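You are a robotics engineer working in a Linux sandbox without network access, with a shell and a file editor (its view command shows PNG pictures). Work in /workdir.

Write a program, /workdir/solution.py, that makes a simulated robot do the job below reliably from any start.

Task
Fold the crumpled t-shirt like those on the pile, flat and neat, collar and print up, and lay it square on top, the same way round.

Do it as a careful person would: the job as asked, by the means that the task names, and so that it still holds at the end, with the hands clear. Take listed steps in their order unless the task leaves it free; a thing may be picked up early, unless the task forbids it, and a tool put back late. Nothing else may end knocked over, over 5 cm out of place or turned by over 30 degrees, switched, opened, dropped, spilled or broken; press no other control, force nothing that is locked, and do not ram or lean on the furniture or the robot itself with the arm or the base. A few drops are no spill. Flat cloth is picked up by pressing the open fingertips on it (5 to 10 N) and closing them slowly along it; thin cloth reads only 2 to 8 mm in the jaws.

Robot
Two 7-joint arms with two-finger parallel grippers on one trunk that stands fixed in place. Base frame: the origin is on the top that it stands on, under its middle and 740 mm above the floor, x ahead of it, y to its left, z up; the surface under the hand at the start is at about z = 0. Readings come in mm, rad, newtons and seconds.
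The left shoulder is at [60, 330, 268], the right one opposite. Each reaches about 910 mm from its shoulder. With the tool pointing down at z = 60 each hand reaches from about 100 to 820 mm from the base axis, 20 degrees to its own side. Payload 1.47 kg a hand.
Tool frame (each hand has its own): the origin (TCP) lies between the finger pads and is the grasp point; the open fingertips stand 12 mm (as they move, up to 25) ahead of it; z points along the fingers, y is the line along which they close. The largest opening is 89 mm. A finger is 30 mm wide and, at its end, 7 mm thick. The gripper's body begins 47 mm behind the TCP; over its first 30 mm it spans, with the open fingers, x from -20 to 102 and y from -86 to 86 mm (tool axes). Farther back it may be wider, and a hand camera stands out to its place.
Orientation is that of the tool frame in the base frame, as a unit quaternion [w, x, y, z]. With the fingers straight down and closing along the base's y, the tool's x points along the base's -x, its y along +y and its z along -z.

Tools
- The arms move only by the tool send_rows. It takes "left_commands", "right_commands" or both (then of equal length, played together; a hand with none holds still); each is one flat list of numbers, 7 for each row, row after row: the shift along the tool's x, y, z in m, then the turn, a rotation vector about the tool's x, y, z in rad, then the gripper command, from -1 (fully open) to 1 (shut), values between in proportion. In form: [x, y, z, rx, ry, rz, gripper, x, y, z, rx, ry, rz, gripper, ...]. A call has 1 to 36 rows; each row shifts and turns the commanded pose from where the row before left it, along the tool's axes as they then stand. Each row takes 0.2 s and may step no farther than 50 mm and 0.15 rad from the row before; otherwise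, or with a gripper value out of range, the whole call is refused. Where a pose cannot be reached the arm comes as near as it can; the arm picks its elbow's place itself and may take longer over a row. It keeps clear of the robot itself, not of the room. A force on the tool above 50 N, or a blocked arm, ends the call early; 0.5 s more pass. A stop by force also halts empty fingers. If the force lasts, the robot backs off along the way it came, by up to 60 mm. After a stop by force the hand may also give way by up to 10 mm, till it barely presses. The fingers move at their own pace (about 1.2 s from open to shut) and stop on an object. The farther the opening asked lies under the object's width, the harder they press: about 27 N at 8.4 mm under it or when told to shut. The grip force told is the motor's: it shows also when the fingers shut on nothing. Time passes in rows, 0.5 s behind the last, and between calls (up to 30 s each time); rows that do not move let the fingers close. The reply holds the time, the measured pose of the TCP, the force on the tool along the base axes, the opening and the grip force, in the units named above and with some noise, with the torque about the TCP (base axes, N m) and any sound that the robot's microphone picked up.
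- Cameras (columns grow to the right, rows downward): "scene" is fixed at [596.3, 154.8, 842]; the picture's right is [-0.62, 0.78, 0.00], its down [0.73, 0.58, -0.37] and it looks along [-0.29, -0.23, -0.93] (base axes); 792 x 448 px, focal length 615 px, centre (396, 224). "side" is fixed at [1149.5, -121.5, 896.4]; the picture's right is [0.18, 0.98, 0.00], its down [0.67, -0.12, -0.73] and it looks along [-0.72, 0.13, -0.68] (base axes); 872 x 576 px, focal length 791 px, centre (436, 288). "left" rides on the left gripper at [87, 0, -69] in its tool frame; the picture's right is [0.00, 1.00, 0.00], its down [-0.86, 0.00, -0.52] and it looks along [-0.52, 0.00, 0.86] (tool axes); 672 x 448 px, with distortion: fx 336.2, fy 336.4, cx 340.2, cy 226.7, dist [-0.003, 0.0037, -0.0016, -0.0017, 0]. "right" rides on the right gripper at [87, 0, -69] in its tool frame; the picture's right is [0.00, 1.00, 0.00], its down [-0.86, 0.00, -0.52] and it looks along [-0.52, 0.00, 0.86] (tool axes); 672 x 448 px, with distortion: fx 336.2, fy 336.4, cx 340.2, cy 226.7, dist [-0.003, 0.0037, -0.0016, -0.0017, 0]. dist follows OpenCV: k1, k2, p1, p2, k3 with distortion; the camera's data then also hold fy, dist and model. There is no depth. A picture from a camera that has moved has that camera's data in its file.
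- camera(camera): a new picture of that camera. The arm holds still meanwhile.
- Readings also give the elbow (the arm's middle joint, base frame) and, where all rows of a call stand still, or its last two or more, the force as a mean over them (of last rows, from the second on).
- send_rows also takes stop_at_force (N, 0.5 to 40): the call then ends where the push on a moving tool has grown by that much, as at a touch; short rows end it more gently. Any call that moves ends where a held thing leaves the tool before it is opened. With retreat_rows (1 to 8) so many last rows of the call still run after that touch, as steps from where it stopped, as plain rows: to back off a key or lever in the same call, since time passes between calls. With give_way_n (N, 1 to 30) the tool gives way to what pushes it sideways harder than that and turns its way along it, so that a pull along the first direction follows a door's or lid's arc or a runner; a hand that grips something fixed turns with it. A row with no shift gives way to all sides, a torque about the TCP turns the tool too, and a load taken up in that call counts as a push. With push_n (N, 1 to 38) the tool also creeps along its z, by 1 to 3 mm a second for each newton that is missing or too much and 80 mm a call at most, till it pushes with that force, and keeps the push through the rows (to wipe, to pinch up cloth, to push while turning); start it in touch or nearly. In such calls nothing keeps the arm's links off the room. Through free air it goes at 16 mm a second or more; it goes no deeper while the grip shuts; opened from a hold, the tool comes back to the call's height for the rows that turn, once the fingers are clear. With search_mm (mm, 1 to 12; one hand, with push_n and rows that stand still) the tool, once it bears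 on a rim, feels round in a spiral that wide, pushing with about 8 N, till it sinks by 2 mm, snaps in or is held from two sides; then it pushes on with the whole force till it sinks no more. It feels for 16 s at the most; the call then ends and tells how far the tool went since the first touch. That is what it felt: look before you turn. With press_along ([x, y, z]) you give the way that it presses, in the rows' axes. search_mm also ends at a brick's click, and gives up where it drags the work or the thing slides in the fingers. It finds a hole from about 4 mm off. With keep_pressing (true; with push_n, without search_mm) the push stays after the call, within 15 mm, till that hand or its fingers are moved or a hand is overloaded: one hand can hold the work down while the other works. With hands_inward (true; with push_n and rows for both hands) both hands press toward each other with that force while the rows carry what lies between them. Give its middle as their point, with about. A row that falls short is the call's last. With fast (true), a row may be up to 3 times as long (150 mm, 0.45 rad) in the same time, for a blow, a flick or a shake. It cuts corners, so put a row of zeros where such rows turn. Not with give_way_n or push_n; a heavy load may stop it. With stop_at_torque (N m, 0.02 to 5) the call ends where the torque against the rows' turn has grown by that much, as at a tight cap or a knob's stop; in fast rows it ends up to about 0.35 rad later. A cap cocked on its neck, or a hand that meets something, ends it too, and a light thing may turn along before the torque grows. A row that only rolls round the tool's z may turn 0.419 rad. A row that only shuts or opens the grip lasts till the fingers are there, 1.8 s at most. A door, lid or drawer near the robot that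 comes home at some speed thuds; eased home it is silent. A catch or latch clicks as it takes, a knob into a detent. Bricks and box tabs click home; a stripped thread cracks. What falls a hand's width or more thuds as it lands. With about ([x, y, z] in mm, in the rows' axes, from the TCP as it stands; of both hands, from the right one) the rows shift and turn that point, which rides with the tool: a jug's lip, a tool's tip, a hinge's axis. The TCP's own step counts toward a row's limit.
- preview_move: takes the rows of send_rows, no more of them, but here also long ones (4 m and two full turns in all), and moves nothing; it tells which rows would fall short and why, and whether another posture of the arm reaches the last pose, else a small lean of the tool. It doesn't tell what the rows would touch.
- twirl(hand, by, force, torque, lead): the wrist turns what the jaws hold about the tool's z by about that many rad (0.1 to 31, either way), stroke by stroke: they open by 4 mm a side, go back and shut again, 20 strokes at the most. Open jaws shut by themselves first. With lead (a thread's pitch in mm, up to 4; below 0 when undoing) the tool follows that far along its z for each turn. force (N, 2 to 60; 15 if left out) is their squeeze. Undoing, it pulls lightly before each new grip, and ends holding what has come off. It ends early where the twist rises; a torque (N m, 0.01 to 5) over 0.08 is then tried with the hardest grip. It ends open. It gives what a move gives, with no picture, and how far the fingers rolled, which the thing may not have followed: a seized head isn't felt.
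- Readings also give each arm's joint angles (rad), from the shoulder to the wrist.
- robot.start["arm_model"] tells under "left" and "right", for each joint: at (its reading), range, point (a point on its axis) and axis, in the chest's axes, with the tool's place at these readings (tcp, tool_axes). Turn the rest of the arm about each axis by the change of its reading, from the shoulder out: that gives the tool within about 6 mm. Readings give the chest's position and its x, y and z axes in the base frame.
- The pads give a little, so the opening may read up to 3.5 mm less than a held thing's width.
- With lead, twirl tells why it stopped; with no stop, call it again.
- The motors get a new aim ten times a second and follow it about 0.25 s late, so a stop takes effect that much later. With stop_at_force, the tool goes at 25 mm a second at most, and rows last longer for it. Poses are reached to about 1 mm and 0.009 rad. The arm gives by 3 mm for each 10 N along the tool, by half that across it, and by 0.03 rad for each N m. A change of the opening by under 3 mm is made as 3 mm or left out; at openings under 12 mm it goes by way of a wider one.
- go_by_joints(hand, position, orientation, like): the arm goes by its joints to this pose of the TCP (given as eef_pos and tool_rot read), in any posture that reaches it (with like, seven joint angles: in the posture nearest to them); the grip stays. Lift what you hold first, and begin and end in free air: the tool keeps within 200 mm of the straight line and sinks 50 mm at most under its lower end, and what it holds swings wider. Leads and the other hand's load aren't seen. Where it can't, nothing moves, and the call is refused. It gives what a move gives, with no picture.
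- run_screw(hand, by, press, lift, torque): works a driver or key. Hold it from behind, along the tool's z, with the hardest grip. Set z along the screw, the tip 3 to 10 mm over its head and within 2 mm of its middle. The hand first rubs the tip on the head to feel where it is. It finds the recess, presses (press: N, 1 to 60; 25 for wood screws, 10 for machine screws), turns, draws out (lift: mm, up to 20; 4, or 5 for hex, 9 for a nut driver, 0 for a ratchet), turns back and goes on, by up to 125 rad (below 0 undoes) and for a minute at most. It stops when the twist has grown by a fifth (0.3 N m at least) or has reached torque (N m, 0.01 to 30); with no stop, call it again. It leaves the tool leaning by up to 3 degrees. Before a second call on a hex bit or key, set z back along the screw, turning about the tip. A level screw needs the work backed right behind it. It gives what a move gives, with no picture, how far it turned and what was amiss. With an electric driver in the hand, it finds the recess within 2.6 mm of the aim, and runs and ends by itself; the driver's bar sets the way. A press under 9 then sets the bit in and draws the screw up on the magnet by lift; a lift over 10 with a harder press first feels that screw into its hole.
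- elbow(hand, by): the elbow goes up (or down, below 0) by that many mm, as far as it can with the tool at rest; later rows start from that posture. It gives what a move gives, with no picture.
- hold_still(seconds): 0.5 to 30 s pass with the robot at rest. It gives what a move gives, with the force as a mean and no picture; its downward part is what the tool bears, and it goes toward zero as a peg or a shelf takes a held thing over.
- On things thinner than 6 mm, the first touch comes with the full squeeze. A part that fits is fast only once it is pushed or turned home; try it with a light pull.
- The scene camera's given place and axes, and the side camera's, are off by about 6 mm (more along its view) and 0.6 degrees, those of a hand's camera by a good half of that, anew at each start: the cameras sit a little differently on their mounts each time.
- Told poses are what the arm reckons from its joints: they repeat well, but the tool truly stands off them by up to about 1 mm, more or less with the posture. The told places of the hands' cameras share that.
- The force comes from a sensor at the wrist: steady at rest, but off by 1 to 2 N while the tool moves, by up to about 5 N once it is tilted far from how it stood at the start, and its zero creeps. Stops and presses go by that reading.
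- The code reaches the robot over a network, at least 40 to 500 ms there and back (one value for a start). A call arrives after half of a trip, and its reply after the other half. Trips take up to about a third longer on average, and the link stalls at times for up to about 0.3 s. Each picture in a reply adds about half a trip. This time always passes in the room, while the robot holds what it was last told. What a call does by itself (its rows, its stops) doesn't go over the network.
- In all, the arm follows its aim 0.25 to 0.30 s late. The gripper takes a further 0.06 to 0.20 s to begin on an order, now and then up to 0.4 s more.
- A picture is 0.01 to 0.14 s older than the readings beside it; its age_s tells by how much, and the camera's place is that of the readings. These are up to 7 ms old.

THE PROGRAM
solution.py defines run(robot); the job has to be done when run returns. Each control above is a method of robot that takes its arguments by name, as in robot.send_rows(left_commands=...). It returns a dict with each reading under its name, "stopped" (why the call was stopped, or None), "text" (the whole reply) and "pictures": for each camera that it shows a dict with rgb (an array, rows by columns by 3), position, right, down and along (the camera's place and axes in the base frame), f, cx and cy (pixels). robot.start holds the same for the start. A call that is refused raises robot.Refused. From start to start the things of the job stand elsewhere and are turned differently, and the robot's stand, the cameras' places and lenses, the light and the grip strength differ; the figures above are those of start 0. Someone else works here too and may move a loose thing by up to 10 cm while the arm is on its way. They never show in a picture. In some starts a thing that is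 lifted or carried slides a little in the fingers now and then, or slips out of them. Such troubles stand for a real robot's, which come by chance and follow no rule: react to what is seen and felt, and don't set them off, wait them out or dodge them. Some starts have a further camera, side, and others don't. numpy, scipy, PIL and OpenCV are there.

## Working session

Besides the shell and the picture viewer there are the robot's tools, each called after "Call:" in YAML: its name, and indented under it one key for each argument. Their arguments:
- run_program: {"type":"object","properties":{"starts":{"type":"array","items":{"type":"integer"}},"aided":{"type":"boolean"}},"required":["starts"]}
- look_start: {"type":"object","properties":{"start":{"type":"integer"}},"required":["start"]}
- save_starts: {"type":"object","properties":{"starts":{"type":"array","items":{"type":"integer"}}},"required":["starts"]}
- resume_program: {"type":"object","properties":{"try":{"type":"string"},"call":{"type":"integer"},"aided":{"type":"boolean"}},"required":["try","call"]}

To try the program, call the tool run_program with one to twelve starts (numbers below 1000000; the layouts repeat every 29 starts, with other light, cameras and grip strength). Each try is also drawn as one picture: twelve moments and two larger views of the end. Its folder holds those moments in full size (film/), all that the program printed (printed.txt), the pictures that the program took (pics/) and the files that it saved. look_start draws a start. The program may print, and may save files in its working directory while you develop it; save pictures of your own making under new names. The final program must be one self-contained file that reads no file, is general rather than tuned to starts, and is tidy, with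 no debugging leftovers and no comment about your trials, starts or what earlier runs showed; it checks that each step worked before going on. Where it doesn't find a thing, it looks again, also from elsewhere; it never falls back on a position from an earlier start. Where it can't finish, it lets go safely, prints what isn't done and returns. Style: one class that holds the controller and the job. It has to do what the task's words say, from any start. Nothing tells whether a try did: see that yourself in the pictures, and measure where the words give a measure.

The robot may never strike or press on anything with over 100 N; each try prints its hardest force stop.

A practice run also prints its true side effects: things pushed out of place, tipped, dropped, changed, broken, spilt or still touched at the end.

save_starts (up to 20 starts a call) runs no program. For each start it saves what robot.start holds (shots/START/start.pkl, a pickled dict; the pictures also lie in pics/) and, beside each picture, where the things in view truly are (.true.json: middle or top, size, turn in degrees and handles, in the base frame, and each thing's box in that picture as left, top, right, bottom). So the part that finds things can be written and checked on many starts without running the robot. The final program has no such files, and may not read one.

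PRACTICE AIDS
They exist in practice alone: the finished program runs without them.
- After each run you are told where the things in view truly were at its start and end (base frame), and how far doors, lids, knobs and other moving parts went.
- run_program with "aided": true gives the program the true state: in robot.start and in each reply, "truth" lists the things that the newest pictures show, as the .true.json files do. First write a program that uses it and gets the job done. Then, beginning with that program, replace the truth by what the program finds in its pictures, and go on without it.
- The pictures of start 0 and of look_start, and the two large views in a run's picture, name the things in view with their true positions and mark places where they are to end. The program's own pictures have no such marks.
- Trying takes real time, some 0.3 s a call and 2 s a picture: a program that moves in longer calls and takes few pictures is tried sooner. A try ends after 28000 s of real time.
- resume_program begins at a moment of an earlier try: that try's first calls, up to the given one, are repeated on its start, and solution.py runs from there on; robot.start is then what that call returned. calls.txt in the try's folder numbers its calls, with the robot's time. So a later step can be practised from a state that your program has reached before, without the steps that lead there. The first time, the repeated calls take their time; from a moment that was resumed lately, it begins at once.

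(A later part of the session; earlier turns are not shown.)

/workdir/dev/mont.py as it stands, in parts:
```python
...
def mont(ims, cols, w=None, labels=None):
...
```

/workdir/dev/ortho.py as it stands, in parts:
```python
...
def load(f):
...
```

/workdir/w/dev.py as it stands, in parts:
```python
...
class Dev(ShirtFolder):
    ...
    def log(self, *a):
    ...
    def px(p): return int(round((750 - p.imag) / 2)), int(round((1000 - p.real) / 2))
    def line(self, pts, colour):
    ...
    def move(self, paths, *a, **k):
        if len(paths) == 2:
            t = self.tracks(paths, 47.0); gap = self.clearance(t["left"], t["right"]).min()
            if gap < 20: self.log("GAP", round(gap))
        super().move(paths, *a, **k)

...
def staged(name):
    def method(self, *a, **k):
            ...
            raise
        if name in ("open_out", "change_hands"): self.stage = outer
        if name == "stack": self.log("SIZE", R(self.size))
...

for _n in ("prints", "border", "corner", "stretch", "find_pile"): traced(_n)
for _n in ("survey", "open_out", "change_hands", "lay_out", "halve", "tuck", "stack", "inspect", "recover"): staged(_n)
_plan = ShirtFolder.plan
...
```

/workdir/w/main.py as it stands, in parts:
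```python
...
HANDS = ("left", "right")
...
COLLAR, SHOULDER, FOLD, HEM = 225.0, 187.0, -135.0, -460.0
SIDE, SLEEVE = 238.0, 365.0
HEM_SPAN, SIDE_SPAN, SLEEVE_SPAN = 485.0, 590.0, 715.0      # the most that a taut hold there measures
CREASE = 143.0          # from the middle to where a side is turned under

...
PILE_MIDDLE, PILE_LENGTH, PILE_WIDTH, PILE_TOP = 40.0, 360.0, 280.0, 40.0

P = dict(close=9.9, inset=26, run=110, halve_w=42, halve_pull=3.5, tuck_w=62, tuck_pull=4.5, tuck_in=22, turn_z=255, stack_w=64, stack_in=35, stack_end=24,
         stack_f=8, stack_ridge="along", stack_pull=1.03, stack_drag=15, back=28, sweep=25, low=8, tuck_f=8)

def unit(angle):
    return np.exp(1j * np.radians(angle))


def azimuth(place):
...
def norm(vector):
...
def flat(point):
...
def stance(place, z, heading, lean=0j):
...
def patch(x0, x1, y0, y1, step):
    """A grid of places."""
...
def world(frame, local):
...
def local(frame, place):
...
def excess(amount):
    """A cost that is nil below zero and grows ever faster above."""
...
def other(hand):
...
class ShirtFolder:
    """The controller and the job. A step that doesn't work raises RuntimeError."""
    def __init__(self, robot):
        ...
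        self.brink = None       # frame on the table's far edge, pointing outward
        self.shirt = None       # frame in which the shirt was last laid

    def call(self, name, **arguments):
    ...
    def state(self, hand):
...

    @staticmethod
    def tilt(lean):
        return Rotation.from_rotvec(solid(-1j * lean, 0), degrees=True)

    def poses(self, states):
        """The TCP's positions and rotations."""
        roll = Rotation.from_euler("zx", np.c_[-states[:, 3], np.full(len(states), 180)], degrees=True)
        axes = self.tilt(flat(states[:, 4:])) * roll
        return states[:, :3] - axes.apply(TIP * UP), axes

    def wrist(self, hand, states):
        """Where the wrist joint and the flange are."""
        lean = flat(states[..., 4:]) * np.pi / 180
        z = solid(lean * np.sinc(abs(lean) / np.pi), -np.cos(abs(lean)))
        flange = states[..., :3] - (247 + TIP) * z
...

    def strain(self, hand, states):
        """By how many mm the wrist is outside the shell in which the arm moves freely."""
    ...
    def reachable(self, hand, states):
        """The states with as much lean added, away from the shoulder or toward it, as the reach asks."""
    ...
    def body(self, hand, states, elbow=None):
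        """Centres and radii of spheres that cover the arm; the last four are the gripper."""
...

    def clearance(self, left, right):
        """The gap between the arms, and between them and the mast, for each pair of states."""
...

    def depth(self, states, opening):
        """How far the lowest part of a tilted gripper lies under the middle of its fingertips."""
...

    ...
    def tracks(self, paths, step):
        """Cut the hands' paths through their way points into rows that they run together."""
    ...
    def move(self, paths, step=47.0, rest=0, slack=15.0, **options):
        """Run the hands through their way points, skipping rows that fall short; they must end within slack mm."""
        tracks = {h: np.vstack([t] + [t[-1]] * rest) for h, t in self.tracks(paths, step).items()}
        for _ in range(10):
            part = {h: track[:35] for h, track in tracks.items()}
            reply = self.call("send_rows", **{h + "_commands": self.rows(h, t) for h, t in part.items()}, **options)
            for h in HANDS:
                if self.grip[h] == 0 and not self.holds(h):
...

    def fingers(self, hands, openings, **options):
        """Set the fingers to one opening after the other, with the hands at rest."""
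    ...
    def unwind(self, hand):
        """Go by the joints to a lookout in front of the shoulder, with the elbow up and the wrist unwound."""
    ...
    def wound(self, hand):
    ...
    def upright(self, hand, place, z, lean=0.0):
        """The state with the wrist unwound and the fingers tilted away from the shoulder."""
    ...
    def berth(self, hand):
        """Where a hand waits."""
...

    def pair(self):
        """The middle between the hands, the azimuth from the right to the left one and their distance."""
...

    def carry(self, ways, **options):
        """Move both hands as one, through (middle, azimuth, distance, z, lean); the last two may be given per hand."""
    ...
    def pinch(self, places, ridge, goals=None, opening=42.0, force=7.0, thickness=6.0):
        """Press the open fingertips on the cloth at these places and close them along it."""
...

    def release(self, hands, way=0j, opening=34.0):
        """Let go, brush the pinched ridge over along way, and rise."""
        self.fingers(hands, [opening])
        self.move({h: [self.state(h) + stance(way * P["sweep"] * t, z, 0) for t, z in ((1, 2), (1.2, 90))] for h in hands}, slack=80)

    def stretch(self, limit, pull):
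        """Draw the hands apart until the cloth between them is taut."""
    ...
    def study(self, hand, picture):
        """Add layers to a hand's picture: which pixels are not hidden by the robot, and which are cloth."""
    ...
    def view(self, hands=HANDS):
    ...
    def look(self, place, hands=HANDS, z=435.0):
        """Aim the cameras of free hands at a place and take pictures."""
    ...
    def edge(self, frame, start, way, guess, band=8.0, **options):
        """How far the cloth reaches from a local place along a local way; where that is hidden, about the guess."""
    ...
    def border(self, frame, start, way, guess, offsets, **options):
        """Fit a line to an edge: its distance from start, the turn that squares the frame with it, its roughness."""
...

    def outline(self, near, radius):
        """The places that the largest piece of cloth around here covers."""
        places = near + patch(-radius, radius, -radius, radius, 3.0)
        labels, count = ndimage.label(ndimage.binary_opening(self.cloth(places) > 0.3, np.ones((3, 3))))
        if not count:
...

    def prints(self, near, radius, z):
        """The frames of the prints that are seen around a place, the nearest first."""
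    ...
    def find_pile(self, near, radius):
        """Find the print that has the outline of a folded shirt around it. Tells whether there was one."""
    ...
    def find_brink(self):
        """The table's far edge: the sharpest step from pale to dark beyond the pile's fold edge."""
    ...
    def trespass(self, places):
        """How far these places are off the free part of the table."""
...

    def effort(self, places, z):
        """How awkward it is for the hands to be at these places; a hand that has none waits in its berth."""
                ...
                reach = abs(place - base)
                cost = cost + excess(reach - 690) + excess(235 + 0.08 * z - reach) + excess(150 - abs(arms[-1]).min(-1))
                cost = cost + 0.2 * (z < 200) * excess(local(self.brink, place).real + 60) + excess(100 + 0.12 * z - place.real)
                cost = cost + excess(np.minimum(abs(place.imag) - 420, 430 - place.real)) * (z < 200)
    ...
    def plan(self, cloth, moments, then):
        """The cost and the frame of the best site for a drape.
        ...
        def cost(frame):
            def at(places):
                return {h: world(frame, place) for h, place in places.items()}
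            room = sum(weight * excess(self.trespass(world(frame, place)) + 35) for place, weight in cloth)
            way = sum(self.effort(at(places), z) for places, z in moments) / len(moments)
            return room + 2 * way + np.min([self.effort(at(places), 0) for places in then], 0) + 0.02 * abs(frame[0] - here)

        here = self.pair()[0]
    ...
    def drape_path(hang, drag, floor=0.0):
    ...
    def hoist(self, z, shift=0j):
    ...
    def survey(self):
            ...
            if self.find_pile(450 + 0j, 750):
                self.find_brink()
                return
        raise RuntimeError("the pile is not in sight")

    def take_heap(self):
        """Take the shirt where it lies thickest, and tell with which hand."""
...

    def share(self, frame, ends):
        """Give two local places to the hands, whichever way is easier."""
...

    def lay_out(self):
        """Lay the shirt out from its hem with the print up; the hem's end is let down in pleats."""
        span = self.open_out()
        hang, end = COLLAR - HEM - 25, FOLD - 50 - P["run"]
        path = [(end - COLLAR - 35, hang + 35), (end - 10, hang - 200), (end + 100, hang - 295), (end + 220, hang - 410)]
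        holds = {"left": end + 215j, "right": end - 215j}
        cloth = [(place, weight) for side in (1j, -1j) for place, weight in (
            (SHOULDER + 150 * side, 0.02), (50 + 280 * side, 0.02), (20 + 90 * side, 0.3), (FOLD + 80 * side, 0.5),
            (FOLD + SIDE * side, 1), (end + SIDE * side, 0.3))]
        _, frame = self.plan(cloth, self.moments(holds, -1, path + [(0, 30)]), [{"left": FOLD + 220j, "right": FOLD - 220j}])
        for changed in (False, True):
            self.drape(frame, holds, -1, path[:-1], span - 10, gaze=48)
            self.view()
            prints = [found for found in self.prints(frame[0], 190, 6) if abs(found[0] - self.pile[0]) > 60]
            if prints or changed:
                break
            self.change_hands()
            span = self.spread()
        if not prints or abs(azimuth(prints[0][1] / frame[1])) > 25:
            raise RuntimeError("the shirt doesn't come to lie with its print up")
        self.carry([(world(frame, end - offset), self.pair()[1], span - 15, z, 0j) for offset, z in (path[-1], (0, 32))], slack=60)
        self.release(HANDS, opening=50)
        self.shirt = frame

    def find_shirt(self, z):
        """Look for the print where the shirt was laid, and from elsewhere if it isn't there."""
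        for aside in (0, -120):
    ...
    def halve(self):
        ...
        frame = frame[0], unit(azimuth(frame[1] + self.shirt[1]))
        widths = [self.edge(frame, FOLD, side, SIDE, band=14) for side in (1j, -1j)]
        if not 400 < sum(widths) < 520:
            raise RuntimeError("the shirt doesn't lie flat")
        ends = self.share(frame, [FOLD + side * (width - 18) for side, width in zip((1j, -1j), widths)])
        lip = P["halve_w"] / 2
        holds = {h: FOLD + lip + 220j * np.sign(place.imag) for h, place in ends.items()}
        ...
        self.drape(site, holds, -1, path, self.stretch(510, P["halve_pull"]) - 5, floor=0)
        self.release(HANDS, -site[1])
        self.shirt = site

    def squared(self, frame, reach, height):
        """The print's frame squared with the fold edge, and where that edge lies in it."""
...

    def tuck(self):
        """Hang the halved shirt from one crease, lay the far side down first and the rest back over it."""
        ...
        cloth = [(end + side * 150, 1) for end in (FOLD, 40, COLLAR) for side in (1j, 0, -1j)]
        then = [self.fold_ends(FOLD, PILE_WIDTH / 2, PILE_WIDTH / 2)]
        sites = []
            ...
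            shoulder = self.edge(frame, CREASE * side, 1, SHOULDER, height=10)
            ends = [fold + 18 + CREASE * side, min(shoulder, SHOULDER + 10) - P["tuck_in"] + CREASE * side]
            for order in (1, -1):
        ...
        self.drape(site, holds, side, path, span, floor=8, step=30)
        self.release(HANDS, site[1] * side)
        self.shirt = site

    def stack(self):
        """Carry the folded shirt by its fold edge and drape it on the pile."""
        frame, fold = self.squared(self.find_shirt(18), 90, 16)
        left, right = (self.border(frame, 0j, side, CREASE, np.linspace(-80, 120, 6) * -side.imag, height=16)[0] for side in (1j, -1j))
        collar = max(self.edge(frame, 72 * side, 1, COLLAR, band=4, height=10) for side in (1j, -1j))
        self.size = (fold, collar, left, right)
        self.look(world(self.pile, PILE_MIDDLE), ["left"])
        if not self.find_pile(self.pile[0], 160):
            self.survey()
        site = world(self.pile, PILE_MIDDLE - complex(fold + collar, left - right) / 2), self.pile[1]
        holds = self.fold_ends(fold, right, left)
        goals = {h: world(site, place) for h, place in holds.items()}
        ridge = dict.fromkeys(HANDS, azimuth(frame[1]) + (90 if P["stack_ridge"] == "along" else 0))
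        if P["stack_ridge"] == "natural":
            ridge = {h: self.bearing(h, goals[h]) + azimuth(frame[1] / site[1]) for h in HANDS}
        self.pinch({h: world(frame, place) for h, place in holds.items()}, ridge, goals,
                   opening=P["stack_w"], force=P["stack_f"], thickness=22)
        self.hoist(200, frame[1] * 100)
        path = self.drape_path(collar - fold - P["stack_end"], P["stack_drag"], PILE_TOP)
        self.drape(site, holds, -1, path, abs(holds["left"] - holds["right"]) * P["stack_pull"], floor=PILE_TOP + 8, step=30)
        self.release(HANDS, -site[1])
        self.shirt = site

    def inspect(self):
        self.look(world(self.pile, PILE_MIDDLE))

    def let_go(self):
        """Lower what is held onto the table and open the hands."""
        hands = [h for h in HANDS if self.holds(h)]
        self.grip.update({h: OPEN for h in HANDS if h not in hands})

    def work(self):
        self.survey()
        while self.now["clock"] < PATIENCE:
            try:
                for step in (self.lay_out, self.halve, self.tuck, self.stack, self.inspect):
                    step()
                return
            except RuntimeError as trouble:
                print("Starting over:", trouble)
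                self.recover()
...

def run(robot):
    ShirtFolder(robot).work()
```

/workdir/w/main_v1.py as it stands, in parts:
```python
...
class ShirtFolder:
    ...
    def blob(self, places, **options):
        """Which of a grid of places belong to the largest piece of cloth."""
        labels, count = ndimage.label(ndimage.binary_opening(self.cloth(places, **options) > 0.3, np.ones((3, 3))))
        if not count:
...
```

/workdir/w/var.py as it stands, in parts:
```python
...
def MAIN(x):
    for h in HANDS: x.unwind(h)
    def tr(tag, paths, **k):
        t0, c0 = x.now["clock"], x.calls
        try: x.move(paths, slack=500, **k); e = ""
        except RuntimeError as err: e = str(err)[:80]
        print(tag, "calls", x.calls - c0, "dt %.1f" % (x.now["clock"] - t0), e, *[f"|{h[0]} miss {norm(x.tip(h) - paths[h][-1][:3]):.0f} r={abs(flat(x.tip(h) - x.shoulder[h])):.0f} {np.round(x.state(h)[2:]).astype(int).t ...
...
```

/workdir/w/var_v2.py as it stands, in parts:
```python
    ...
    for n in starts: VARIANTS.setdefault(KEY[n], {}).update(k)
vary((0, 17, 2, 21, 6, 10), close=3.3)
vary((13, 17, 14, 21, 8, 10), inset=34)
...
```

```bash
cd /workdir; for n in 0 13; do grep -E "^(in|   down|wound)" runs/016_start$n/printed.txt | sed 's/, /,/g' | cut -c1-200; done; python3 - <<'E'
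import sys; sys.path.insert(0,'w')
import pickle,numpy as np
from main import *
class Rb: start=pickle.load(open('shots/23/start.pkl','rb'))
x=ShirtFolder(Rb); base=flat(x.shoulder['right'])
for r,lean,z in ((922,82,390),(897,62,390),(916,72,390),(925,82,360),(905,62,360)):
    s=stance(base+r*unit(25),z,25,lean*unit(25)); print(r,lean,norm(x.wrist('right',s)[0]-x.shoulder['right']))
E
```

```text
in x=240 yc=0 calls 1 dt 1.8  |l miss 0 r=180 [570,0,0,0] q=[0.2,-0.5,-0.1,1.3,-0.0,2.3,0.1] |r miss 1 r=179 [570,0,0,0] q=[0.2,-0.5,-0.1,1.3,-0.0,2.3,0.1]
   down calls 1 dt 2.4  |l miss 1 r=380 [339,0,0,0] q=[0.2,-0.3,-0.1,2.0,-0.0,1.5,0.1] |r miss 1 r=380 [339,0,0,0] q=[0.2,-0.3,-0.1,2.0,-0.0,1.5,0.1]
in x=200 yc=0 calls 1 dt 2.0  |l miss 1 r=140 [570,0,0,0] q=[0.2,-0.6,-0.0,1.4,-0.0,2.4,0.2] |r miss 1 r=140 [570,0,0,0] q=[0.2,-0.6,-0.0,1.4,-0.0,2.4,0.2]
   down calls 1 dt 2.3  |l miss 1 r=341 [341,0,0,0] q=[0.2,-0.5,-0.1,2.1,-0.1,1.5,0.1] |r miss 1 r=339 [339,0,0,0] q=[0.2,-0.5,-0.1,2.1,-0.1,1.5,0.1]
in x=170 yc=0 calls 1 dt 2.8  |l miss 2 r=110 [569,0,0,0] q=[0.2,-0.7,-0.0,1.4,-0.0,2.4,0.2] |r miss 1 r=111 [570,0,0,0] q=[0.2,-0.6,-0.0,1.4,-0.0,2.4,0.2]
   down calls 1 dt 3.1  |l miss 2 r=310 [341,0,0,0] q=[0.3,-0.6,-0.2,2.2,-0.1,1.5,0.1] |r miss 1 r=309 [340,0,0,0] q=[0.3,-0.6,-0.2,2.2,-0.1,1.5,0.1]
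in x=240 yc=90 calls 1 dt 2.1  |l miss 1 r=197 [570,0,0,0] q=[0.2,-0.5,-0.3,1.3,-0.2,2.3,-0.1] |r miss 0 r=206 [570,0,0,0] q=[0.3,-0.4,0.1,1.3,0.0,2.3,0.4]
   down calls 1 dt 2.2  |l miss 1 r=388 [339,0,0,0] q=[0.2,-0.3,-0.4,2.0,-0.1,1.5,-0.1] |r miss 2 r=392 [340,0,0,0] q=[0.3,-0.3,-0.0,1.9,-0.0,1.5,0.3]
in x=200 yc=90 calls 1 dt 2.3  |l miss 1 r=162 [570,0,0,0] q=[0.3,-0.6,-0.3,1.3,-0.2,2.4,-0.1] |r miss 1 r=172 [569,0,0,0] q=[0.3,-0.5,0.1,1.3,0.1,2.3,0.5]
   down calls 1 dt 2.3  |l miss 2 r=349 [340,0,0,0] q=[0.3,-0.5,-0.4,2.1,-0.2,1.5,-0.0] |r miss 1 r=353 [340,0,0,0] q=[0.3,-0.4,0.0,2.1,0.0,1.5,0.3]
in x=170 yc=90 calls 1 dt 2.8  |l miss 1 r=137 [570,0,0,0] q=[0.4,-0.7,-0.2,1.3,-0.2,2.4,0.0] |r miss 1 r=149 [569,0,0,0] q=[0.2,-0.6,0.2,1.4,0.1,2.4,0.5]
   down calls 1 dt 3.0  |l miss 2 r=320 [341,0,0,0] q=[0.4,-0.6,-0.5,2.1,-0.3,1.6,0.0] |r miss 1 r=325 [339,0,0,0] q=[0.2,-0.5,0.1,2.1,0.0,1.5,0.3]
in x=240 yc=0 calls 1 dt 1.7  |l miss 1 r=180 [570,0,-15,0] q=[0.2,-0.3,-0.1,1.1,-0.0,2.6,0.1] |r miss 2 r=181 [571,0,-15,0] q=[0.2,-0.3,-0.1,1.1,-0.0,2.6,0.1]
   down calls 1 dt 2.3  |l miss 1 r=379 [339,0,0,0] q=[0.2,-0.3,-0.1,2.0,-0.0,1.5,0.1] |r miss 2 r=380 [340,0,0,0] q=[0.2,-0.3,-0.1,2.0,-0.0,1.5,0.1]
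in x=200 yc=0 calls 1 dt 2.0  |l miss 1 r=140 [570,0,-15,0] q=[0.2,-0.4,-0.1,1.2,0.0,2.6,0.1] |r miss 0 r=140 [570,0,-15,0] q=[0.2,-0.4,-0.1,1.2,0.0,2.6,0.1]
   down calls 1 dt 2.2  |l miss 1 r=340 [339,0,-1,0] q=[0.2,-0.5,-0.1,2.1,-0.1,1.5,0.1] |r miss 1 r=340 [340,0,0,0] q=[0.2,-0.5,-0.1,2.1,-0.1,1.5,0.1]
in x=170 yc=0 calls 1 dt 2.1  |l miss 1 r=111 [571,0,-15,0] q=[0.2,-0.5,-0.1,1.2,0.0,2.6,0.2] |r miss 2 r=111 [572,0,-15,0] q=[0.2,-0.5,-0.1,1.2,0.0,2.6,0.2]
   down calls 1 dt 2.4  |l miss 2 r=309 [339,0,-1,0] q=[0.2,-0.6,-0.1,2.2,-0.1,1.6,0.1] |r miss 3 r=309 [338,0,-1,0] q=[0.2,-0.6,-0.1,2.2,-0.1,1.5,0.1]
in x=240 yc=90 calls 1 dt 2.0  |l miss 0 r=197 [570,0,-14,0] q=[0.1,-0.3,-0.3,1.1,-0.2,2.5,-0.2] |r miss 1 r=207 [570,0,-14,0] q=[0.3,-0.2,0.1,1.1,0.2,2.5,0.4]
   down calls 1 dt 2.2  |l miss 2 r=388 [340,0,-1,0] q=[0.2,-0.3,-0.3,1.9,-0.1,1.5,-0.1] |r miss 2 r=393 [339,0,0,0] q=[0.3,-0.3,-0.0,1.9,-0.0,1.5,0.3]
in x=200 yc=90 calls 1 dt 2.6  |l miss 1 r=163 [570,0,-15,0] q=[0.2,-0.4,-0.3,1.2,-0.2,2.6,-0.2] |r miss 1 r=172 [570,0,-15,0] q=[0.3,-0.3,0.1,1.2,0.2,2.5,0.5]
   down calls 1 dt 2.2  |l miss 1 r=349 [340,0,0,0] q=[0.2,-0.5,-0.3,2.1,-0.1,1.5,-0.1] |r miss 1 r=354 [340,0,0,0] q=[0.3,-0.4,0.0,2.0,0.0,1.5,0.3]
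in x=170 yc=90 calls 1 dt 2.2  |l miss 1 r=137 [569,0,-15,0] q=[0.3,-0.5,-0.3,1.2,-0.2,2.6,-0.1] |r miss 1 r=148 [569,0,-15,0] q=[0.2,-0.4,0.1,1.2,0.2,2.6,0.5]
   down calls 1 dt 3.0  |l miss 1 r=320 [340,0,0,0] q=[0.3,-0.6,-0.4,2.1,-0.2,1.6,-0.0] |r miss 1 r=326 [340,0,0,0] q=[0.2,-0.5,0.1,2.1,0.0,1.5,0.3]
922 82 648.582420064235
897 62 648.1544288891366
916 72 648.6571226610955
925 82 648.3511275338535
905 62 648.1461709507795
```

```bash
cd /workdir; python3 - <<'E'
import glob,json,re
seen={}
for f in glob.glob('shots/*/pics/*.true.json'):
    n=int(f.split('/')[1])
    for t in json.load(open(f))['things']:
        if 'shirt' not in t['name']: seen.setdefault((n%29,t['name']),(t.get('centre'),t.get('size'),t.get('yaw')))
for k in sorted(seen): print(k,seen[k])
E
python3 dev/mont.py /tmp/a.png 6 320 runs/011_start*/v00*_survey.jpg
```

```text
(no output)
```

View /tmp/a.png

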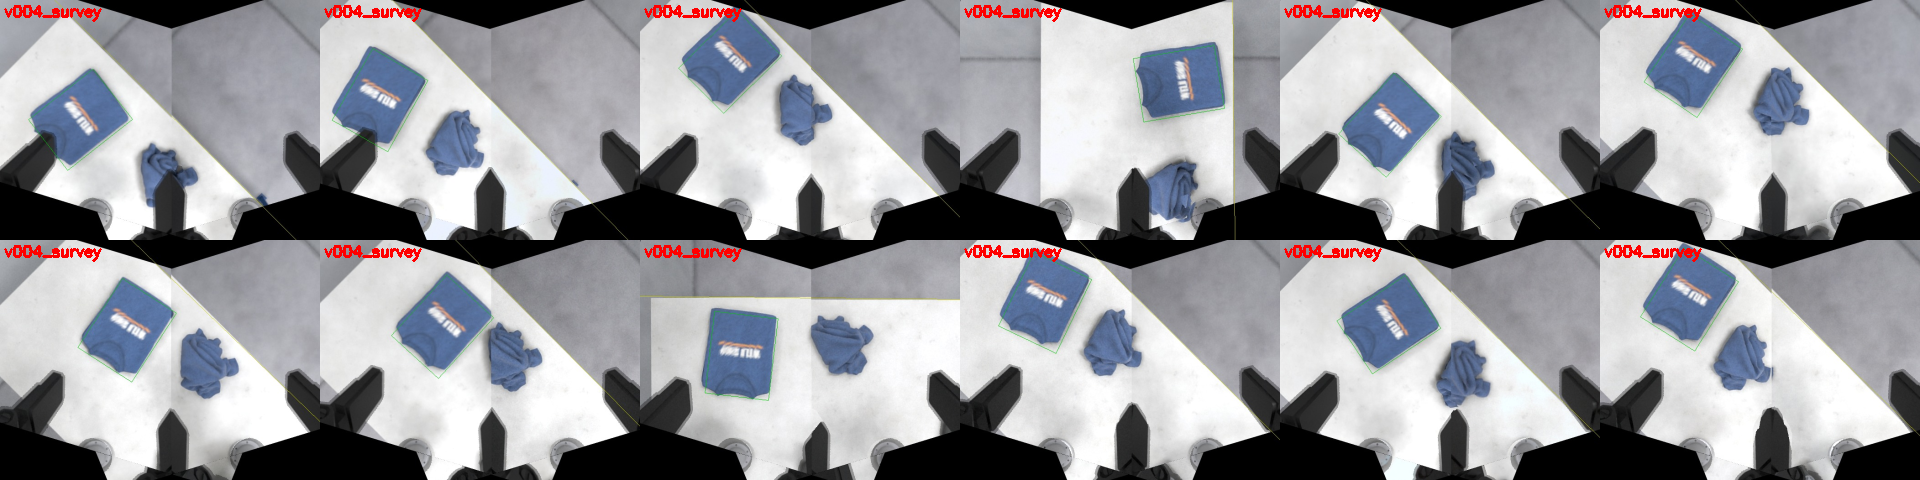

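```bash
cd /workdir/w; python3 - <<'E'
s=open('main.py').read()
def sub(a,b,n=1):
    global s
    assert s.count(a)>=1,a
    s=s.replace(a,b) if n==0 else s.replace(a,b,n)
def block(start,end,new):
    global s
    i=s.index(start); j=s.index(end,i); s=s[:i]+new+s[j:]

sub('''SIDE, SLEEVE = 238.0, 365.0
HEM_SPAN, SIDE_SPAN, SLEEVE_SPAN = 485.0, 590.0, 715.0      # the most that a taut hold there measures
''','''SIDE, SLEEVE = 230.0, 365.0
''')
block('P = dict(','\n\n\ndef unit','''P = dict(close=9.9, inset=26, run=110, halve_a=-143, halve_w=42, halve_pull=3.5, tuck_w=62, tuck_pull=4.5, tuck_in=22, turn_z=255,
         stack_w=64, stack_in=48, stack_end=26, stack_f=8, stack_pull=1.03, stack_drag=15, stack_sweep=25, back=28, low=8, tuck_f=8,
         hem_in=32, hem_side=18)''')

block('    def clearance(self','    def depth(self','''    def gap(self, left, right):
        """The gap between the arms for each pair of states."""
        (a, ra), (b, rb) = self.body("left", left), self.body("right", right)
        return (norm(a[:, :, None] - b[:, None]) - ra[:, None] - rb).min((1, 2))

    def clearance(self, left, right):
        """The gap between the arms, or between one of them and the mast, whichever is less."""
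        gap = self.gap(left, right)
        for centres, radii in (self.body("left", left), self.body("right", right)):
            gap = np.minimum(gap, (abs(flat(centres)) - radii - np.where(centres[..., 2] < 130, 35, 0)).min(1))
        return gap

''')
sub('''        tracks = {h: np.vstack([t] + [t[-1]] * rest) for h, t in self.tracks(paths, step).items()}
''','''        tracks = {h: np.vstack([t] + [t[-1]] * rest) for h, t in self.tracks(paths, step).items()}
        gaps = self.gap(*np.broadcast_arrays(*(tracks.get(h, self.state(h)[None]) for h in HANDS)))
        if gaps.min() < min(gaps[0], 0) - 15:
            raise RuntimeError("the arms would meet")
''')
sub('''    def release(self, hands, way=0j, opening=34.0):
        """Let go, brush the pinched ridge over along way, and rise."""
        self.fingers(hands, [opening])
        self.move({h: [self.state(h) + stance(way * P["sweep"] * t, z, 0) for t, z in ((1, 2), (1.2, 90))] for h in hands}, slack=80)
''','''    def release(self, hands, sweep=0j, opening=34.0):
        """Let go, brush the pinched ridge over by sweep, and rise."""
        self.fingers(hands, [opening])
        self.move({h: [self.state(h) + stance(sweep * t, z, 0) for t, z in ((1, 2), (1.2, 90))] for h in hands}, slack=80)
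''')
block('    @staticmethod\n    def corner(','    def prints(','''    @staticmethod
    def extreme(points, way):
        """The point that lies farthest along way."""
        reach = (points * abs(way) / way).real
        tips = points[reach > reach.max() - 7]
        return tips[np.argmin(abs(tips - tips.mean()))]

    def end(self, points, way):
        """Where to pinch the piece of cloth that reaches farthest along way, and the azimuth from its tip inward."""
        tip = self.extreme(points, way)
        inward = azimuth(points[abs(points - tip) < 45].mean() - tip)
        return tip + P["inset"] * unit(inward), inward

''')
sub('''                cost = cost + excess(reach - 690) + excess(235 + 0.08 * z - reach) + excess(150 - abs(arms[-1]).min(-1))
''','''                nearest = np.interp(z, (100, 450, 620, 720), (225, 150, 150, 290))
                cost = cost + excess(reach - 690) + excess(nearest - reach) + excess(150 - abs(arms[-1]).min(-1))
''')
sub('''            room = sum(weight * excess(self.trespass(world(frame, place)) + 35) for place, weight in cloth)
            way = sum(self.effort(at(places), z) for places, z in moments) / len(moments)
            return room + 2 * way + np.min([self.effort(at(places), 0) for places in then], 0) + 0.02 * abs(frame[0] - here)
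''','''            room = sum(self.crowding(world(frame, place), weight) for place, weight in cloth)
            way = sum(self.effort(at(places), z) for places, z in moments) / len(moments)
            return room + 2 * way + np.min([self.effort(at(places), 0) for places in then], 0) + 0.005 * abs(frame[0] - here)
''')
sub('''    def effort(self, places, z):''','''    def crowding(self, places, weight):
        """How bad it is for cloth to lie at these places. Far over the table's edge it must never lie."""
        depth = self.trespass(places)
        return weight * (excess(depth + 35) + 0.02 * excess(depth + 130)) + 0.3 * excess(local(self.brink, places).real - 30)

    def effort(self, places, z):''')
sub('''    @staticmethod
    def moments(''','''    def nook(self, hand, wish, z, busy=None):
        """The state in which a hand is at ease over the table near the wish, and clear of where the other is busy."""
        places = wish + patch(-300, 300, -300, 300, 15.0).ravel()
        cost = 0.1 * abs(places - wish) + self.crowding(places, 0.1) + 0.3 * excess(local(self.brink, places).real + 90)
        if busy is None:
            cost += self.effort({hand: places}, z)
        else:
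            cost += self.effort({hand: places, other(hand): busy}, z) + excess(340 - abs(places - busy))
        return self.upright(hand, places[cost.argmin()], z)

    @staticmethod
    def moments(''')

block('    def take_heap(self)','    def share(self','''    def take_lobe(self):
        """Pinch the lobe that sticks out farthest from the lying shirt, and tell with which hand."""
        places = patch(0, 900, -700, 700, 4.0)
        for elsewhere in (None, 420, 420 - 250j, 420 + 250j):
            if elsewhere is not None:
                self.look(elsewhere)
            inside = ndimage.distance_transform_edt(self.cloth(places, 40) > 0.3)
            if inside.max() > 8:
                break
        else:
            raise RuntimeError("the shirt is not in sight")
        middle = places.flat[inside.argmax()]
        self.look(middle)
        hand, place, ridge = self.lobe(self.outline(middle, 360, height=12))
        self.move({other(hand): [self.waiting(other(hand))]}, slack=80)
        self.pinch({hand: place}, ridge, thickness=20)
        return hand

    def lobe(self, points):
        """The hand, the place and the ridge for the point that is farthest from the cloth's broad parts."""
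        cells = np.round([(points.real - points.real.min()) / 3, (points.imag - points.imag.min()) / 3]).astype(int) + 1
        mask = np.zeros(cells.max(1) + 2, bool)
        mask[tuple(cells)] = True
        inside = 3 * ndimage.distance_transform_edt(ndimage.binary_fill_holes(mask))
        out, nearest = ndimage.distance_transform_edt(inside < min(45, inside.max()), return_indices=True)
        efforts = np.array([self.effort({h: points}, 0) + 15 * (h == "left") for h in HANDS])
        k = np.argmax(3 * out[tuple(cells)] - 0.5 * efforts.min(0) - 0.3 * excess(self.trespass(points) + 15))
        way = flat(cells[:, k] - nearest[:, cells[0, k], cells[1, k]])
        return (HANDS[efforts[:, k].argmin()], *self.end(points[abs(points - points[k]) < 75], way or 1))

    def take_end(self, free, near, way):
        """Pinch the end that trails along way, with the hand that holds the shirt out of the way."""
        holder = other(free)
        for _ in range(2):
            self.look(near, [free], 370)
            near, ridge = self.end(self.outline(near, 300), way)
            if abs(near - flat(self.tip(holder))) > 270:
                break
            self.move({holder: [self.nook(holder, near - 340 * way, 140, near)]}, slack=80)
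        self.pinch({free: near}, ridge)

    def take_lowest(self, holder):
        """Let the shirt hang from one hand, trail its lowest tip on the table and take that with the other."""
        free = other(holder)
        path = self.moments({holder: 0j}, 1, [(-30, 800), (180, 590), (400, 350)])
        cloth = [(place + side, weight) for place, weight in ((-30, 1), (70, 1), (180, 0.3), (330, 0.05)) for side in (80j, -80j)]
        _, frame = self.plan(cloth, path, [{holder: 400, free: 20}])
        here = self.state(holder)
        way = [self.upright(holder, world(frame, places[holder]), z) for places, z in path]
        self.move({free: [self.waiting(free)],
                   holder: [stance(flat(here), max(here[2], z), here[3]) for z in (60, 380)] + way[:1]}, rest=3, slack=60)
        self.move({holder: way[1:]}, slack=60)
        self.take_end(free, world(frame, 60), -frame[1])

    def spread(self):
        """Raise both holds, draw them apart and tell how far they go."""
        half = 0.5j * np.clip(norm(self.tip("left") - self.tip("right")) - 20, 250, 560)
        self.move({h: [self.state(h) * [1, 1, 0, 1, 0, 0] + stance(0j, max(self.tip(h)[2], 180), 0),
                       self.upright(h, self.middle + side, 560)] for h, side in zip(HANDS, (half, -half))}, slack=60)
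        return self.stretch(730, 3.0)

    def take_sleeve(self, hemside):
        """Drape the sleeve that hangs below a diagonal hold, and take it in place of the hem's corner, which is nearer.

        hemside is the hand that is thought to hold that corner. Tells the hand that has the new hold."""
        span = self.spread()
        hang = 435 if span > 590 else 540
        path = [(-70, hang + 70), (170, hang - 170)]
        holds = {"left": 0.5j * span, "right": -0.5j * span}
        tip = 0.4 * holds[hemside]
        cloth = [(tip + 20 + 50j, 1), (tip + 20 - 50j, 1), (tip - 80, 1), (-tip, 0.05), (-210 + tip, 0.1), (-210 - tip, 0.1)]
        _, frame = self.plan(cloth, self.moments(holds, -1, path), [{hemside: tip, other(hemside): -200 - 1.5 * tip}])
        self.drape(frame, holds, -1, path, span - 12, gaze=42)
        self.view()
        tip = self.extreme(self.outline(frame[0], 340), frame[1])
        free = min(HANDS, key=lambda h: abs(flat(self.tip(h)) - tip))
        self.move({h: [self.nook(h, world(frame, 0.6 * place - 220), 120, None if h == free else tip)]
                   for h, place in holds.items()}, slack=80)
        self.release([free], opening=60)
        self.take_end(free, tip, frame[1])
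        return free

    def hem_corners(self, frame, reach=420.0):
        """The tips of the cloth to either side of a frame that points outward from the hem, as local places."""
        points = local(frame, self.outline(frame[0], reach))
        return [self.extreme(points, 1 + side) for side in (1j, -1j)]

    def flat_hem(self, frame):
        """The frame on the hem that lies straight about here, pointing outward, and its corners in it."""
        left, right = self.hem_corners(frame)
        turn, half = unit(azimuth(left - right) - 90), abs(left - right) / 2
        hem = world(frame, (left + right) / 2), frame[1] * turn
        distance, _, rough = self.border(hem, -70, 1, 70, np.linspace(-150, 150, 7))
        if not SIDE - 35 < half < SIDE + 25 or abs(azimuth(turn)) > 25 or abs(distance - 70) > 30 or rough > 22:
            raise RuntimeError("the hem doesn't lie flat")
        return hem, (1j * half, -1j * half)

    def take_corners(self, hem, corners, order):
        """Pinch the side seams just inside the corners of the hem; order tells which hand takes which."""
        places = {}
        for h, corner, side in zip(order, corners, (1j, -1j)):
            start = corner - P["hem_in"] - 60 * side
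            places[h] = world(hem, start + side * (min(self.edge(hem, start, side, 60), 85) - P["hem_side"]))
        self.pinch(places, azimuth(hem[1]) + 90)

    def take_hem(self, holder):
        """Drape the hem of the shirt that hangs from its sleeves, and if it lies flat, take both its corners."""
        span, free = self.spread(), other(holder)
        path = [(-60, 575), (180, 335)]
        cloth = [(place, weight) for side in (1j, -1j) for place, weight in (
            (10 + SIDE * side, 1), (-30 + SIDE * side, 1), (-90 + SIDE * side, 0.2), (0, 0.5), (-230 + 150 * side, 0.03), (-300, 0.02))]
        sites = []
        for side in (1j, -1j):
            holds = {"left": side * span / 2, "right": -side * span / 2}
            then = [{"left": side * 210 - 30, "right": -side * 210 - 30}]
            sites.append((*self.plan(cloth, self.moments(holds, -1, path), then), holds))
        _, frame, holds = min(sites, key=lambda site: site[0])
        self.drape(frame, holds, -1, path, span - 12)
        for hand, lookers in ((free, [free]), (holder, HANDS)):
            self.move({hand: [self.nook(hand, world(frame, 0.5 * holds[hand] - 240), 120)]}, slack=80)
            self.release([hand], opening=60)
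            self.look(world(frame, -40), lookers)
            hem, corners = self.flat_hem(frame)
        self.take_corners(hem, corners, HANDS if holds["left"].imag > 0 else HANDS[::-1])

    def open_out(self):
        """Go from tip to tip until the hands hold the two corners of the hem.

        Below a sleeve hangs the far corner of the hem, below these two the other sleeve, and below both sleeves the hem."""
        holder = next((h for h in HANDS if self.holds(h)), None) or self.take_lobe()
        self.take_lowest(holder)
        self.take_hem(self.take_sleeve(other(holder)))

    def change_hands(self):
        """Set the corners of the hem down one behind the other, and take each with the other hand."""
        path = [(-250, 690), (-230, 270), (-30, 70)]
        cloth = [(line + side, weight) for line, weight in ((30, 1), (-60, 0.3)) for side in (190j, -190j)] + [(-250, 0.03)]
        sites = []
        for side in (180j, -180j):
            holds = {"left": side, "right": -side}
            sites.append((*self.plan(cloth, self.moments(holds, 1, path + [(0, 20)]), [{"left": -side, "right": side}]), holds))
        _, frame, holds = min(sites, key=lambda site: site[0])
        self.drape(frame, holds, 1, path, 360, floor=0)
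        self.release(HANDS, 25 * frame[1])
        self.look(frame[0])
        corners = self.hem_corners(frame, 300)
        if max(abs(corner - 20 - side) for corner, side in zip(corners, (195j, -195j))) > 80:
            raise RuntimeError("the corners of the hem don't lie where they were set down")
        self.take_corners(frame, corners, HANDS[::-1] if holds["left"].imag > 0 else HANDS)

''')
block('    def lay_out(self)','    def find_shirt(','''    def lay_out(self):
        """Lay the shirt out from its hem with the print up; the hem's end is let down in pleats."""
        hang, end = COLLAR - HEM - 25, FOLD - 50 - P["run"]
        path = [(end - COLLAR + 5, hang + 35), (end + 25, hang - 200), (end + 125, hang - 295), (end + 230, hang - 400)]
        holds = {"left": end + 215j, "right": end - 215j}
        cloth = [(place, weight) for side in (1j, -1j) for place, weight in (
            (SHOULDER + 150 * side, 0.02), (50 + 270 * side, 0.02), (20 + 90 * side, 0.3), (FOLD + 80 * side, 0.5),
            (FOLD + SIDE * side, 1), (end + SIDE * side, 0.3))]
        _, frame = self.plan(cloth, self.moments(holds, -1, path + [(0, 30)]), [{"left": FOLD + 210j, "right": FOLD - 210j}])
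        for changed in (False, True):
            span = self.spread()
            if not 360 < span < 510:
                raise RuntimeError("the hands don't hold the hem")
            self.drape(frame, holds, -1, path[:-1], span - 10, gaze=48)
            self.view()
            prints = [found for found in self.prints(frame[0], 190, 6) if abs(found[0] - self.pile[0]) > 60]
            if prints or changed:
                break
            self.change_hands()
        if not prints or abs(azimuth(prints[0][1] / frame[1])) > 25:
            raise RuntimeError("the shirt doesn't come to lie with its print up")
        self.carry([(world(frame, end - offset), self.pair()[1], span - 15, z, 0j) for offset, z in (path[-1], (0, 32))], slack=60)
        self.release(HANDS, opening=50)
        self.shirt = frame

''')
sub('''        widths = [self.edge(frame, FOLD, side, SIDE, band=14) for side in (1j, -1j)]
        if not 400 < sum(widths) < 520:
            raise RuntimeError("the shirt doesn't lie flat")
        ends = self.share(frame, [FOLD + side * (width - 18) for side, width in zip((1j, -1j), widths)])
''','''        widths = [min(self.edge(frame, P["halve_a"] - 40 * k, side, SIDE, band=12) + 10 * k for k in (0, 1)) for side in (1j, -1j)]
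        if not 400 < sum(widths) < 520:
            raise RuntimeError("the shirt doesn't lie flat")
        ends = self.share(frame, [P["halve_a"] + side * (width - 18) for side, width in zip((1j, -1j), widths)])
''')
sub("        self.release(HANDS, -site[1])\n        self.shirt = site\n\n    def squared","        self.release(HANDS, -25 * site[1])\n        self.shirt = site\n\n    def squared")
block('    @staticmethod\n    def fold_ends','    def tuck(self)','''    @staticmethod
    def shoulder_holds(tops, sides):
        """Where the hands take the folded shirt, whose shoulders and sides lie so far from the print at each hand."""
        return {h: top - P["stack_end"] + way * (side - P["stack_in"]) for h, top, side, way in zip(HANDS, tops, sides, (-1j, 1j))}

''')
sub("then = [self.fold_ends(FOLD, PILE_WIDTH / 2, PILE_WIDTH / 2)]","then = [self.shoulder_holds([SHOULDER + 15] * 2, [PILE_WIDTH / 2] * 2)]")
sub('''min(shoulder, SHOULDER + 10) - P["tuck_in"]''','''min(shoulder, SHOULDER + 10, 2 * fold - HEM + 5) - P["tuck_in"]''')
sub("self.release(HANDS, site[1] * side)","self.release(HANDS, 25 * site[1] * side)")
block('    def stack(self)','def run(robot)','''    def stack(self):
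        """Carry the folded shirt by its shoulders, and drape it on the pile with its fold edge first."""
        frame, fold = self.squared(self.find_shirt(18), 90, 16)
        borders = [self.border(frame, 0j, way, CREASE, np.linspace(-100, 150, 11) * -way.imag, height=16) for way in (-1j, 1j)]
        sides = [border[0] for border in borders]
        collar = max(self.edge(frame, 72 * way, 1, COLLAR, band=4, height=10) for way in (1j, -1j))
        tops = [min(self.edge(frame, way * (side - P["stack_in"]), 1, SHOULDER + 15, height=16), max(2 * fold - HEM + 15, SHOULDER))
                for way, side in zip((-1j, 1j), sides)]
        self.size = (fold, collar, sides, tops)
        self.look(world(self.pile, PILE_MIDDLE), ["left"])
        if not self.find_pile(self.pile[0], 160):
            self.survey()
        site = world(self.pile, PILE_MIDDLE - complex(fold + collar, sides[1] - sides[0]) / 2), self.pile[1]
        holds = self.shoulder_holds([min(tops)] * 2, sides)
        hang = holds["left"].real - fold
        path = self.drape_path(hang, P["stack_drag"], PILE_TOP)
        offsets, z = path[0][0] + np.arange(0, 90, 3.0), path[0][1] + 25
        strains = [self.strain(h, self.reachable(h, stance(world(site, place + offsets), z, 0))) for h, place in holds.items()]
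        start = offsets[np.argmin(np.maximum(np.max(strains, 0), 30))]
        path[:1] = [(start, z), (start + 8, z - 45)]
        site = world(site, np.clip(start + hang + 10, 0, 14)), site[1]
        self.pinch({h: world(frame, place) for h, place in holds.items()}, azimuth(frame[1]) + 90,
                   {h: world(site, place) for h, place in holds.items()}, opening=P["stack_w"], force=P["stack_f"], thickness=22)
        self.hoist(220, -110 * frame[1])
        self.drape(site, holds, 1, path, abs(holds["left"] - holds["right"]) * P["stack_pull"], floor=PILE_TOP + 8, step=30)
        self.release(HANDS, P["stack_sweep"] * site[1])
        self.shirt = site

    def inspect(self):
        self.look(world(self.pile, PILE_MIDDLE))

    def recover(self):
        """Get both arms free and into a good posture; one hand may keep its hold."""
        held = [h for h in HANDS if self.holds(h)][:1]
        free = [h for h in HANDS if h not in held]
        steps = [lambda: self.fingers(free, [60]),
                 lambda: self.move({h: [self.state(h) + stance(side, max(200 - self.tip(h)[2], 0), 0)] for h, side in zip(HANDS, (50j, -50j))}),
                 lambda: self.move({h: [self.waiting(h)] for h in free}),
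                 lambda: [self.unwind(h) for h in HANDS if self.wound(h)],
                 lambda: held or self.look(self.middle)]
        for step in steps:
            try:
                step()
            except RuntimeError as trouble:
                print("While getting clear:", trouble)

    def work(self):
        self.survey()
        while self.now["clock"] < PATIENCE:
            try:
                for step in (self.open_out, self.lay_out, self.halve, self.tuck, self.stack, self.inspect):
                    step()
                return
            except RuntimeError as trouble:
                print("Starting over:", trouble)
                self.recover()


''')
sub('''    def outline(self, near, radius):''','''    def outline(self, near, radius, **options):''')
sub("ndimage.binary_opening(self.cloth(places) > 0.3, np.ones((3, 3)))","ndimage.binary_opening(self.cloth(places, **options) > 0.3, np.ones((3, 3)))")
sub('''    def pair(self):''','''    def waiting(self, hand):
        return self.upright(hand, self.berth(hand), 470, 31)

    def pair(self):''')
sub('''        self.shirt = None       # frame in which the shirt was last laid
''','''        self.middle = None      # the middle of the free part of the table
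        self.shirt = None       # frame in which the shirt was last laid
''')
sub('''                self.find_brink()
                return
''','''                self.find_brink()
                places = patch(300, 440, -100, 100, 10.0)
                self.middle = places.flat[np.argmin(self.trespass(places) + 0.3 * abs(places - 400))]
                return
''')
sub('''            for h in HANDS:
                if self.grip[h] == 0 and not self.holds(h):
                    raise RuntimeError(f"the cloth left the {h} hand")
''','''            for h in HANDS:
                if self.grip[h] == 0 and not self.holds(h):
                    self.grip[h] = 60
                    raise RuntimeError(f"the cloth left the {h} hand")
''')
open('main.py','w').write(s)

d=open('dev.py').read()
d=d.replace('''        if len(paths) == 2:
            t = self.tracks(paths, 47.0); gap = self.clearance(t["left"], t["right"]).min()
            if gap < 20: self.log("GAP", round(gap))
''','''        t = self.tracks(paths, 47.0); gap = self.gap(*np.broadcast_arrays(*(t.get(h, self.state(h)[None]) for h in HANDS))).min()
        if gap < 20: self.log("GAP", round(gap))
''')
d=d.replace('''("prints", "border", "corner", "stretch", "find_pile")''','''("prints", "border", "end", "stretch", "find_pile", "hem_corners", "lobe", "nook")''')
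d=d.replace('''("survey", "open_out", "change_hands",''','''("survey", "take_lobe", "take_lowest", "take_sleeve", "take_hem", "change_hands",''')
d=d.replace('''if name in ("open_out", "change_hands"): self.stage = outer''','''if name == "change_hands": self.stage = outer''')
open('dev.py','w').write(d)
v=open('var_v2.py').read()
open('var.py','w').write(v[:v.index('vary((0, 17')]+'''P["limit"] = 320
PATIENCE = 130
MAIN = lambda x: x.work()
''')
E
cat > /tmp/lobe.py <<'E'
import sys,glob,json,pickle,os; sys.path.insert(0,'/workdir/w'); sys.path.insert(0,'/workdir/dev')
import numpy as np,cv2,re
from main import *
from mont import mont
L=json.load(open('/workdir/dev/layouts.json')); ims=[];labs=[]
for d in sorted(glob.glob('/workdir/runs/01[125]_start*')):
    n=d.split('start')[1]
    if d.split('/')[-1][:3]=='012' and n not in('7','25'): continue
    class Rb: start=pickle.load(open(f'/workdir/shots/{n}/start.pkl','rb'))
    x=ShirtFolder(Rb); x.now=dict(x.now)
    vs=[]
    for h,k in (('left','004'),('right','005')):
        g=flat(x.shoulder[h])+345*unit(-17 if h=='left' else 17); st=x.upright(h,g,520,36); t,a=x.poses(st[None])
        x.now[h+'_eef_pos']=t[0]; x.now[h+'_tool_rot']=np.roll(a.as_quat()[0],1); x.now[h+'_elbow']=x.shoulder[h]+[-20,0,297]
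    for h,k in (('left','004'),('right','005')):
        p=json.load(open(f'{d}/pics/{k}_{h}.json')); p['rgb']=cv2.imread(f'{d}/pics/{k}_{h}.png')[...,::-1]; vs.append(x.study(h,p))
    x.views=vs
    if not x.find_pile(450+0j,750): print(n,'no pile'); continue
    x.find_brink(); c=complex(*L[n]['heap']); pts=x.outline(c,360,height=12); hand,place,ridge=x.lobe(pts)
    T=[t for f in glob.glob(f'/workdir/shots/{n}/pics/*.true.json') for t in json.load(open(f))['things'] if 'work' in t['name']][0]
    S=complex(*T['own_corners'][2][:2]); print(n,hand,np.round(place),round(ridge),'to S2 %.0f'%abs(place-S))
    im=np.full((240,240,3),255,np.uint8); px=lambda p:(np.round(120-(p-c).imag/2).astype(int),np.round(120-(p-c).real/2).astype(int))
    for u,v in zip(*px(pts)): cv2.circle(im,(int(u),int(v)),1,(200,120,80),-1)
    f=lambda p:tuple(int(v) for v in px(np.array(p)))
    cv2.circle(im,f(S),3,(0,200,0),-1); cv2.circle(im,f(place),3,(0,0,255),-1); cv2.line(im,f(place),f(place+30*unit(ridge)),(0,0,255),1); ims.append(im); labs.append(n)
cv2.imwrite('/tmp/a.png',mont(ims,9,200,labs))
E
python3 /tmp/lobe.py 2>&1 | tr '\n' ';'
```

```text
1 right (309+11j) 142 to S2 132;12 right (302+68j) 93 to S2 36;16 right (500-60j) 72 to S2 37;18 right (255-223j) 150 to S2 202;19 right (155-78j) -31 to S2 154;2 right (491-131j) 72 to S2 30;21 right (435-256j) 67 to S2 39;24 right (486-185j) 120 to S2 38;25 right (584-237j) 100 to S2 35;27 right (481-6j) 63 to S2 33;8 right (349-137j) 59 to S2 34;9 right (415+34j) 39 to S2 33;25 right (584-237j) 100 to S2 35;7 right (426+52j) 142 to S2 209;0 right (631-53j) 155 to S2 27;10 right (353-109j) 122 to S2 37;13 no pile;14 right (426-212j) 109 to S2 33;17 right (653-36j) 156 to S2 31;19 right (160-82j) -25 to S2 148;2 right (491-131j) 78 to S2 31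;21 right (436-256j) 66 to S2 38;23 right (597-143j) 99 to S2 45;5 right (463-110j) 106 to S2 40;6 right (367+47j) 65 to S2 33;8 right (348-138j) 54 to S2 33;
```

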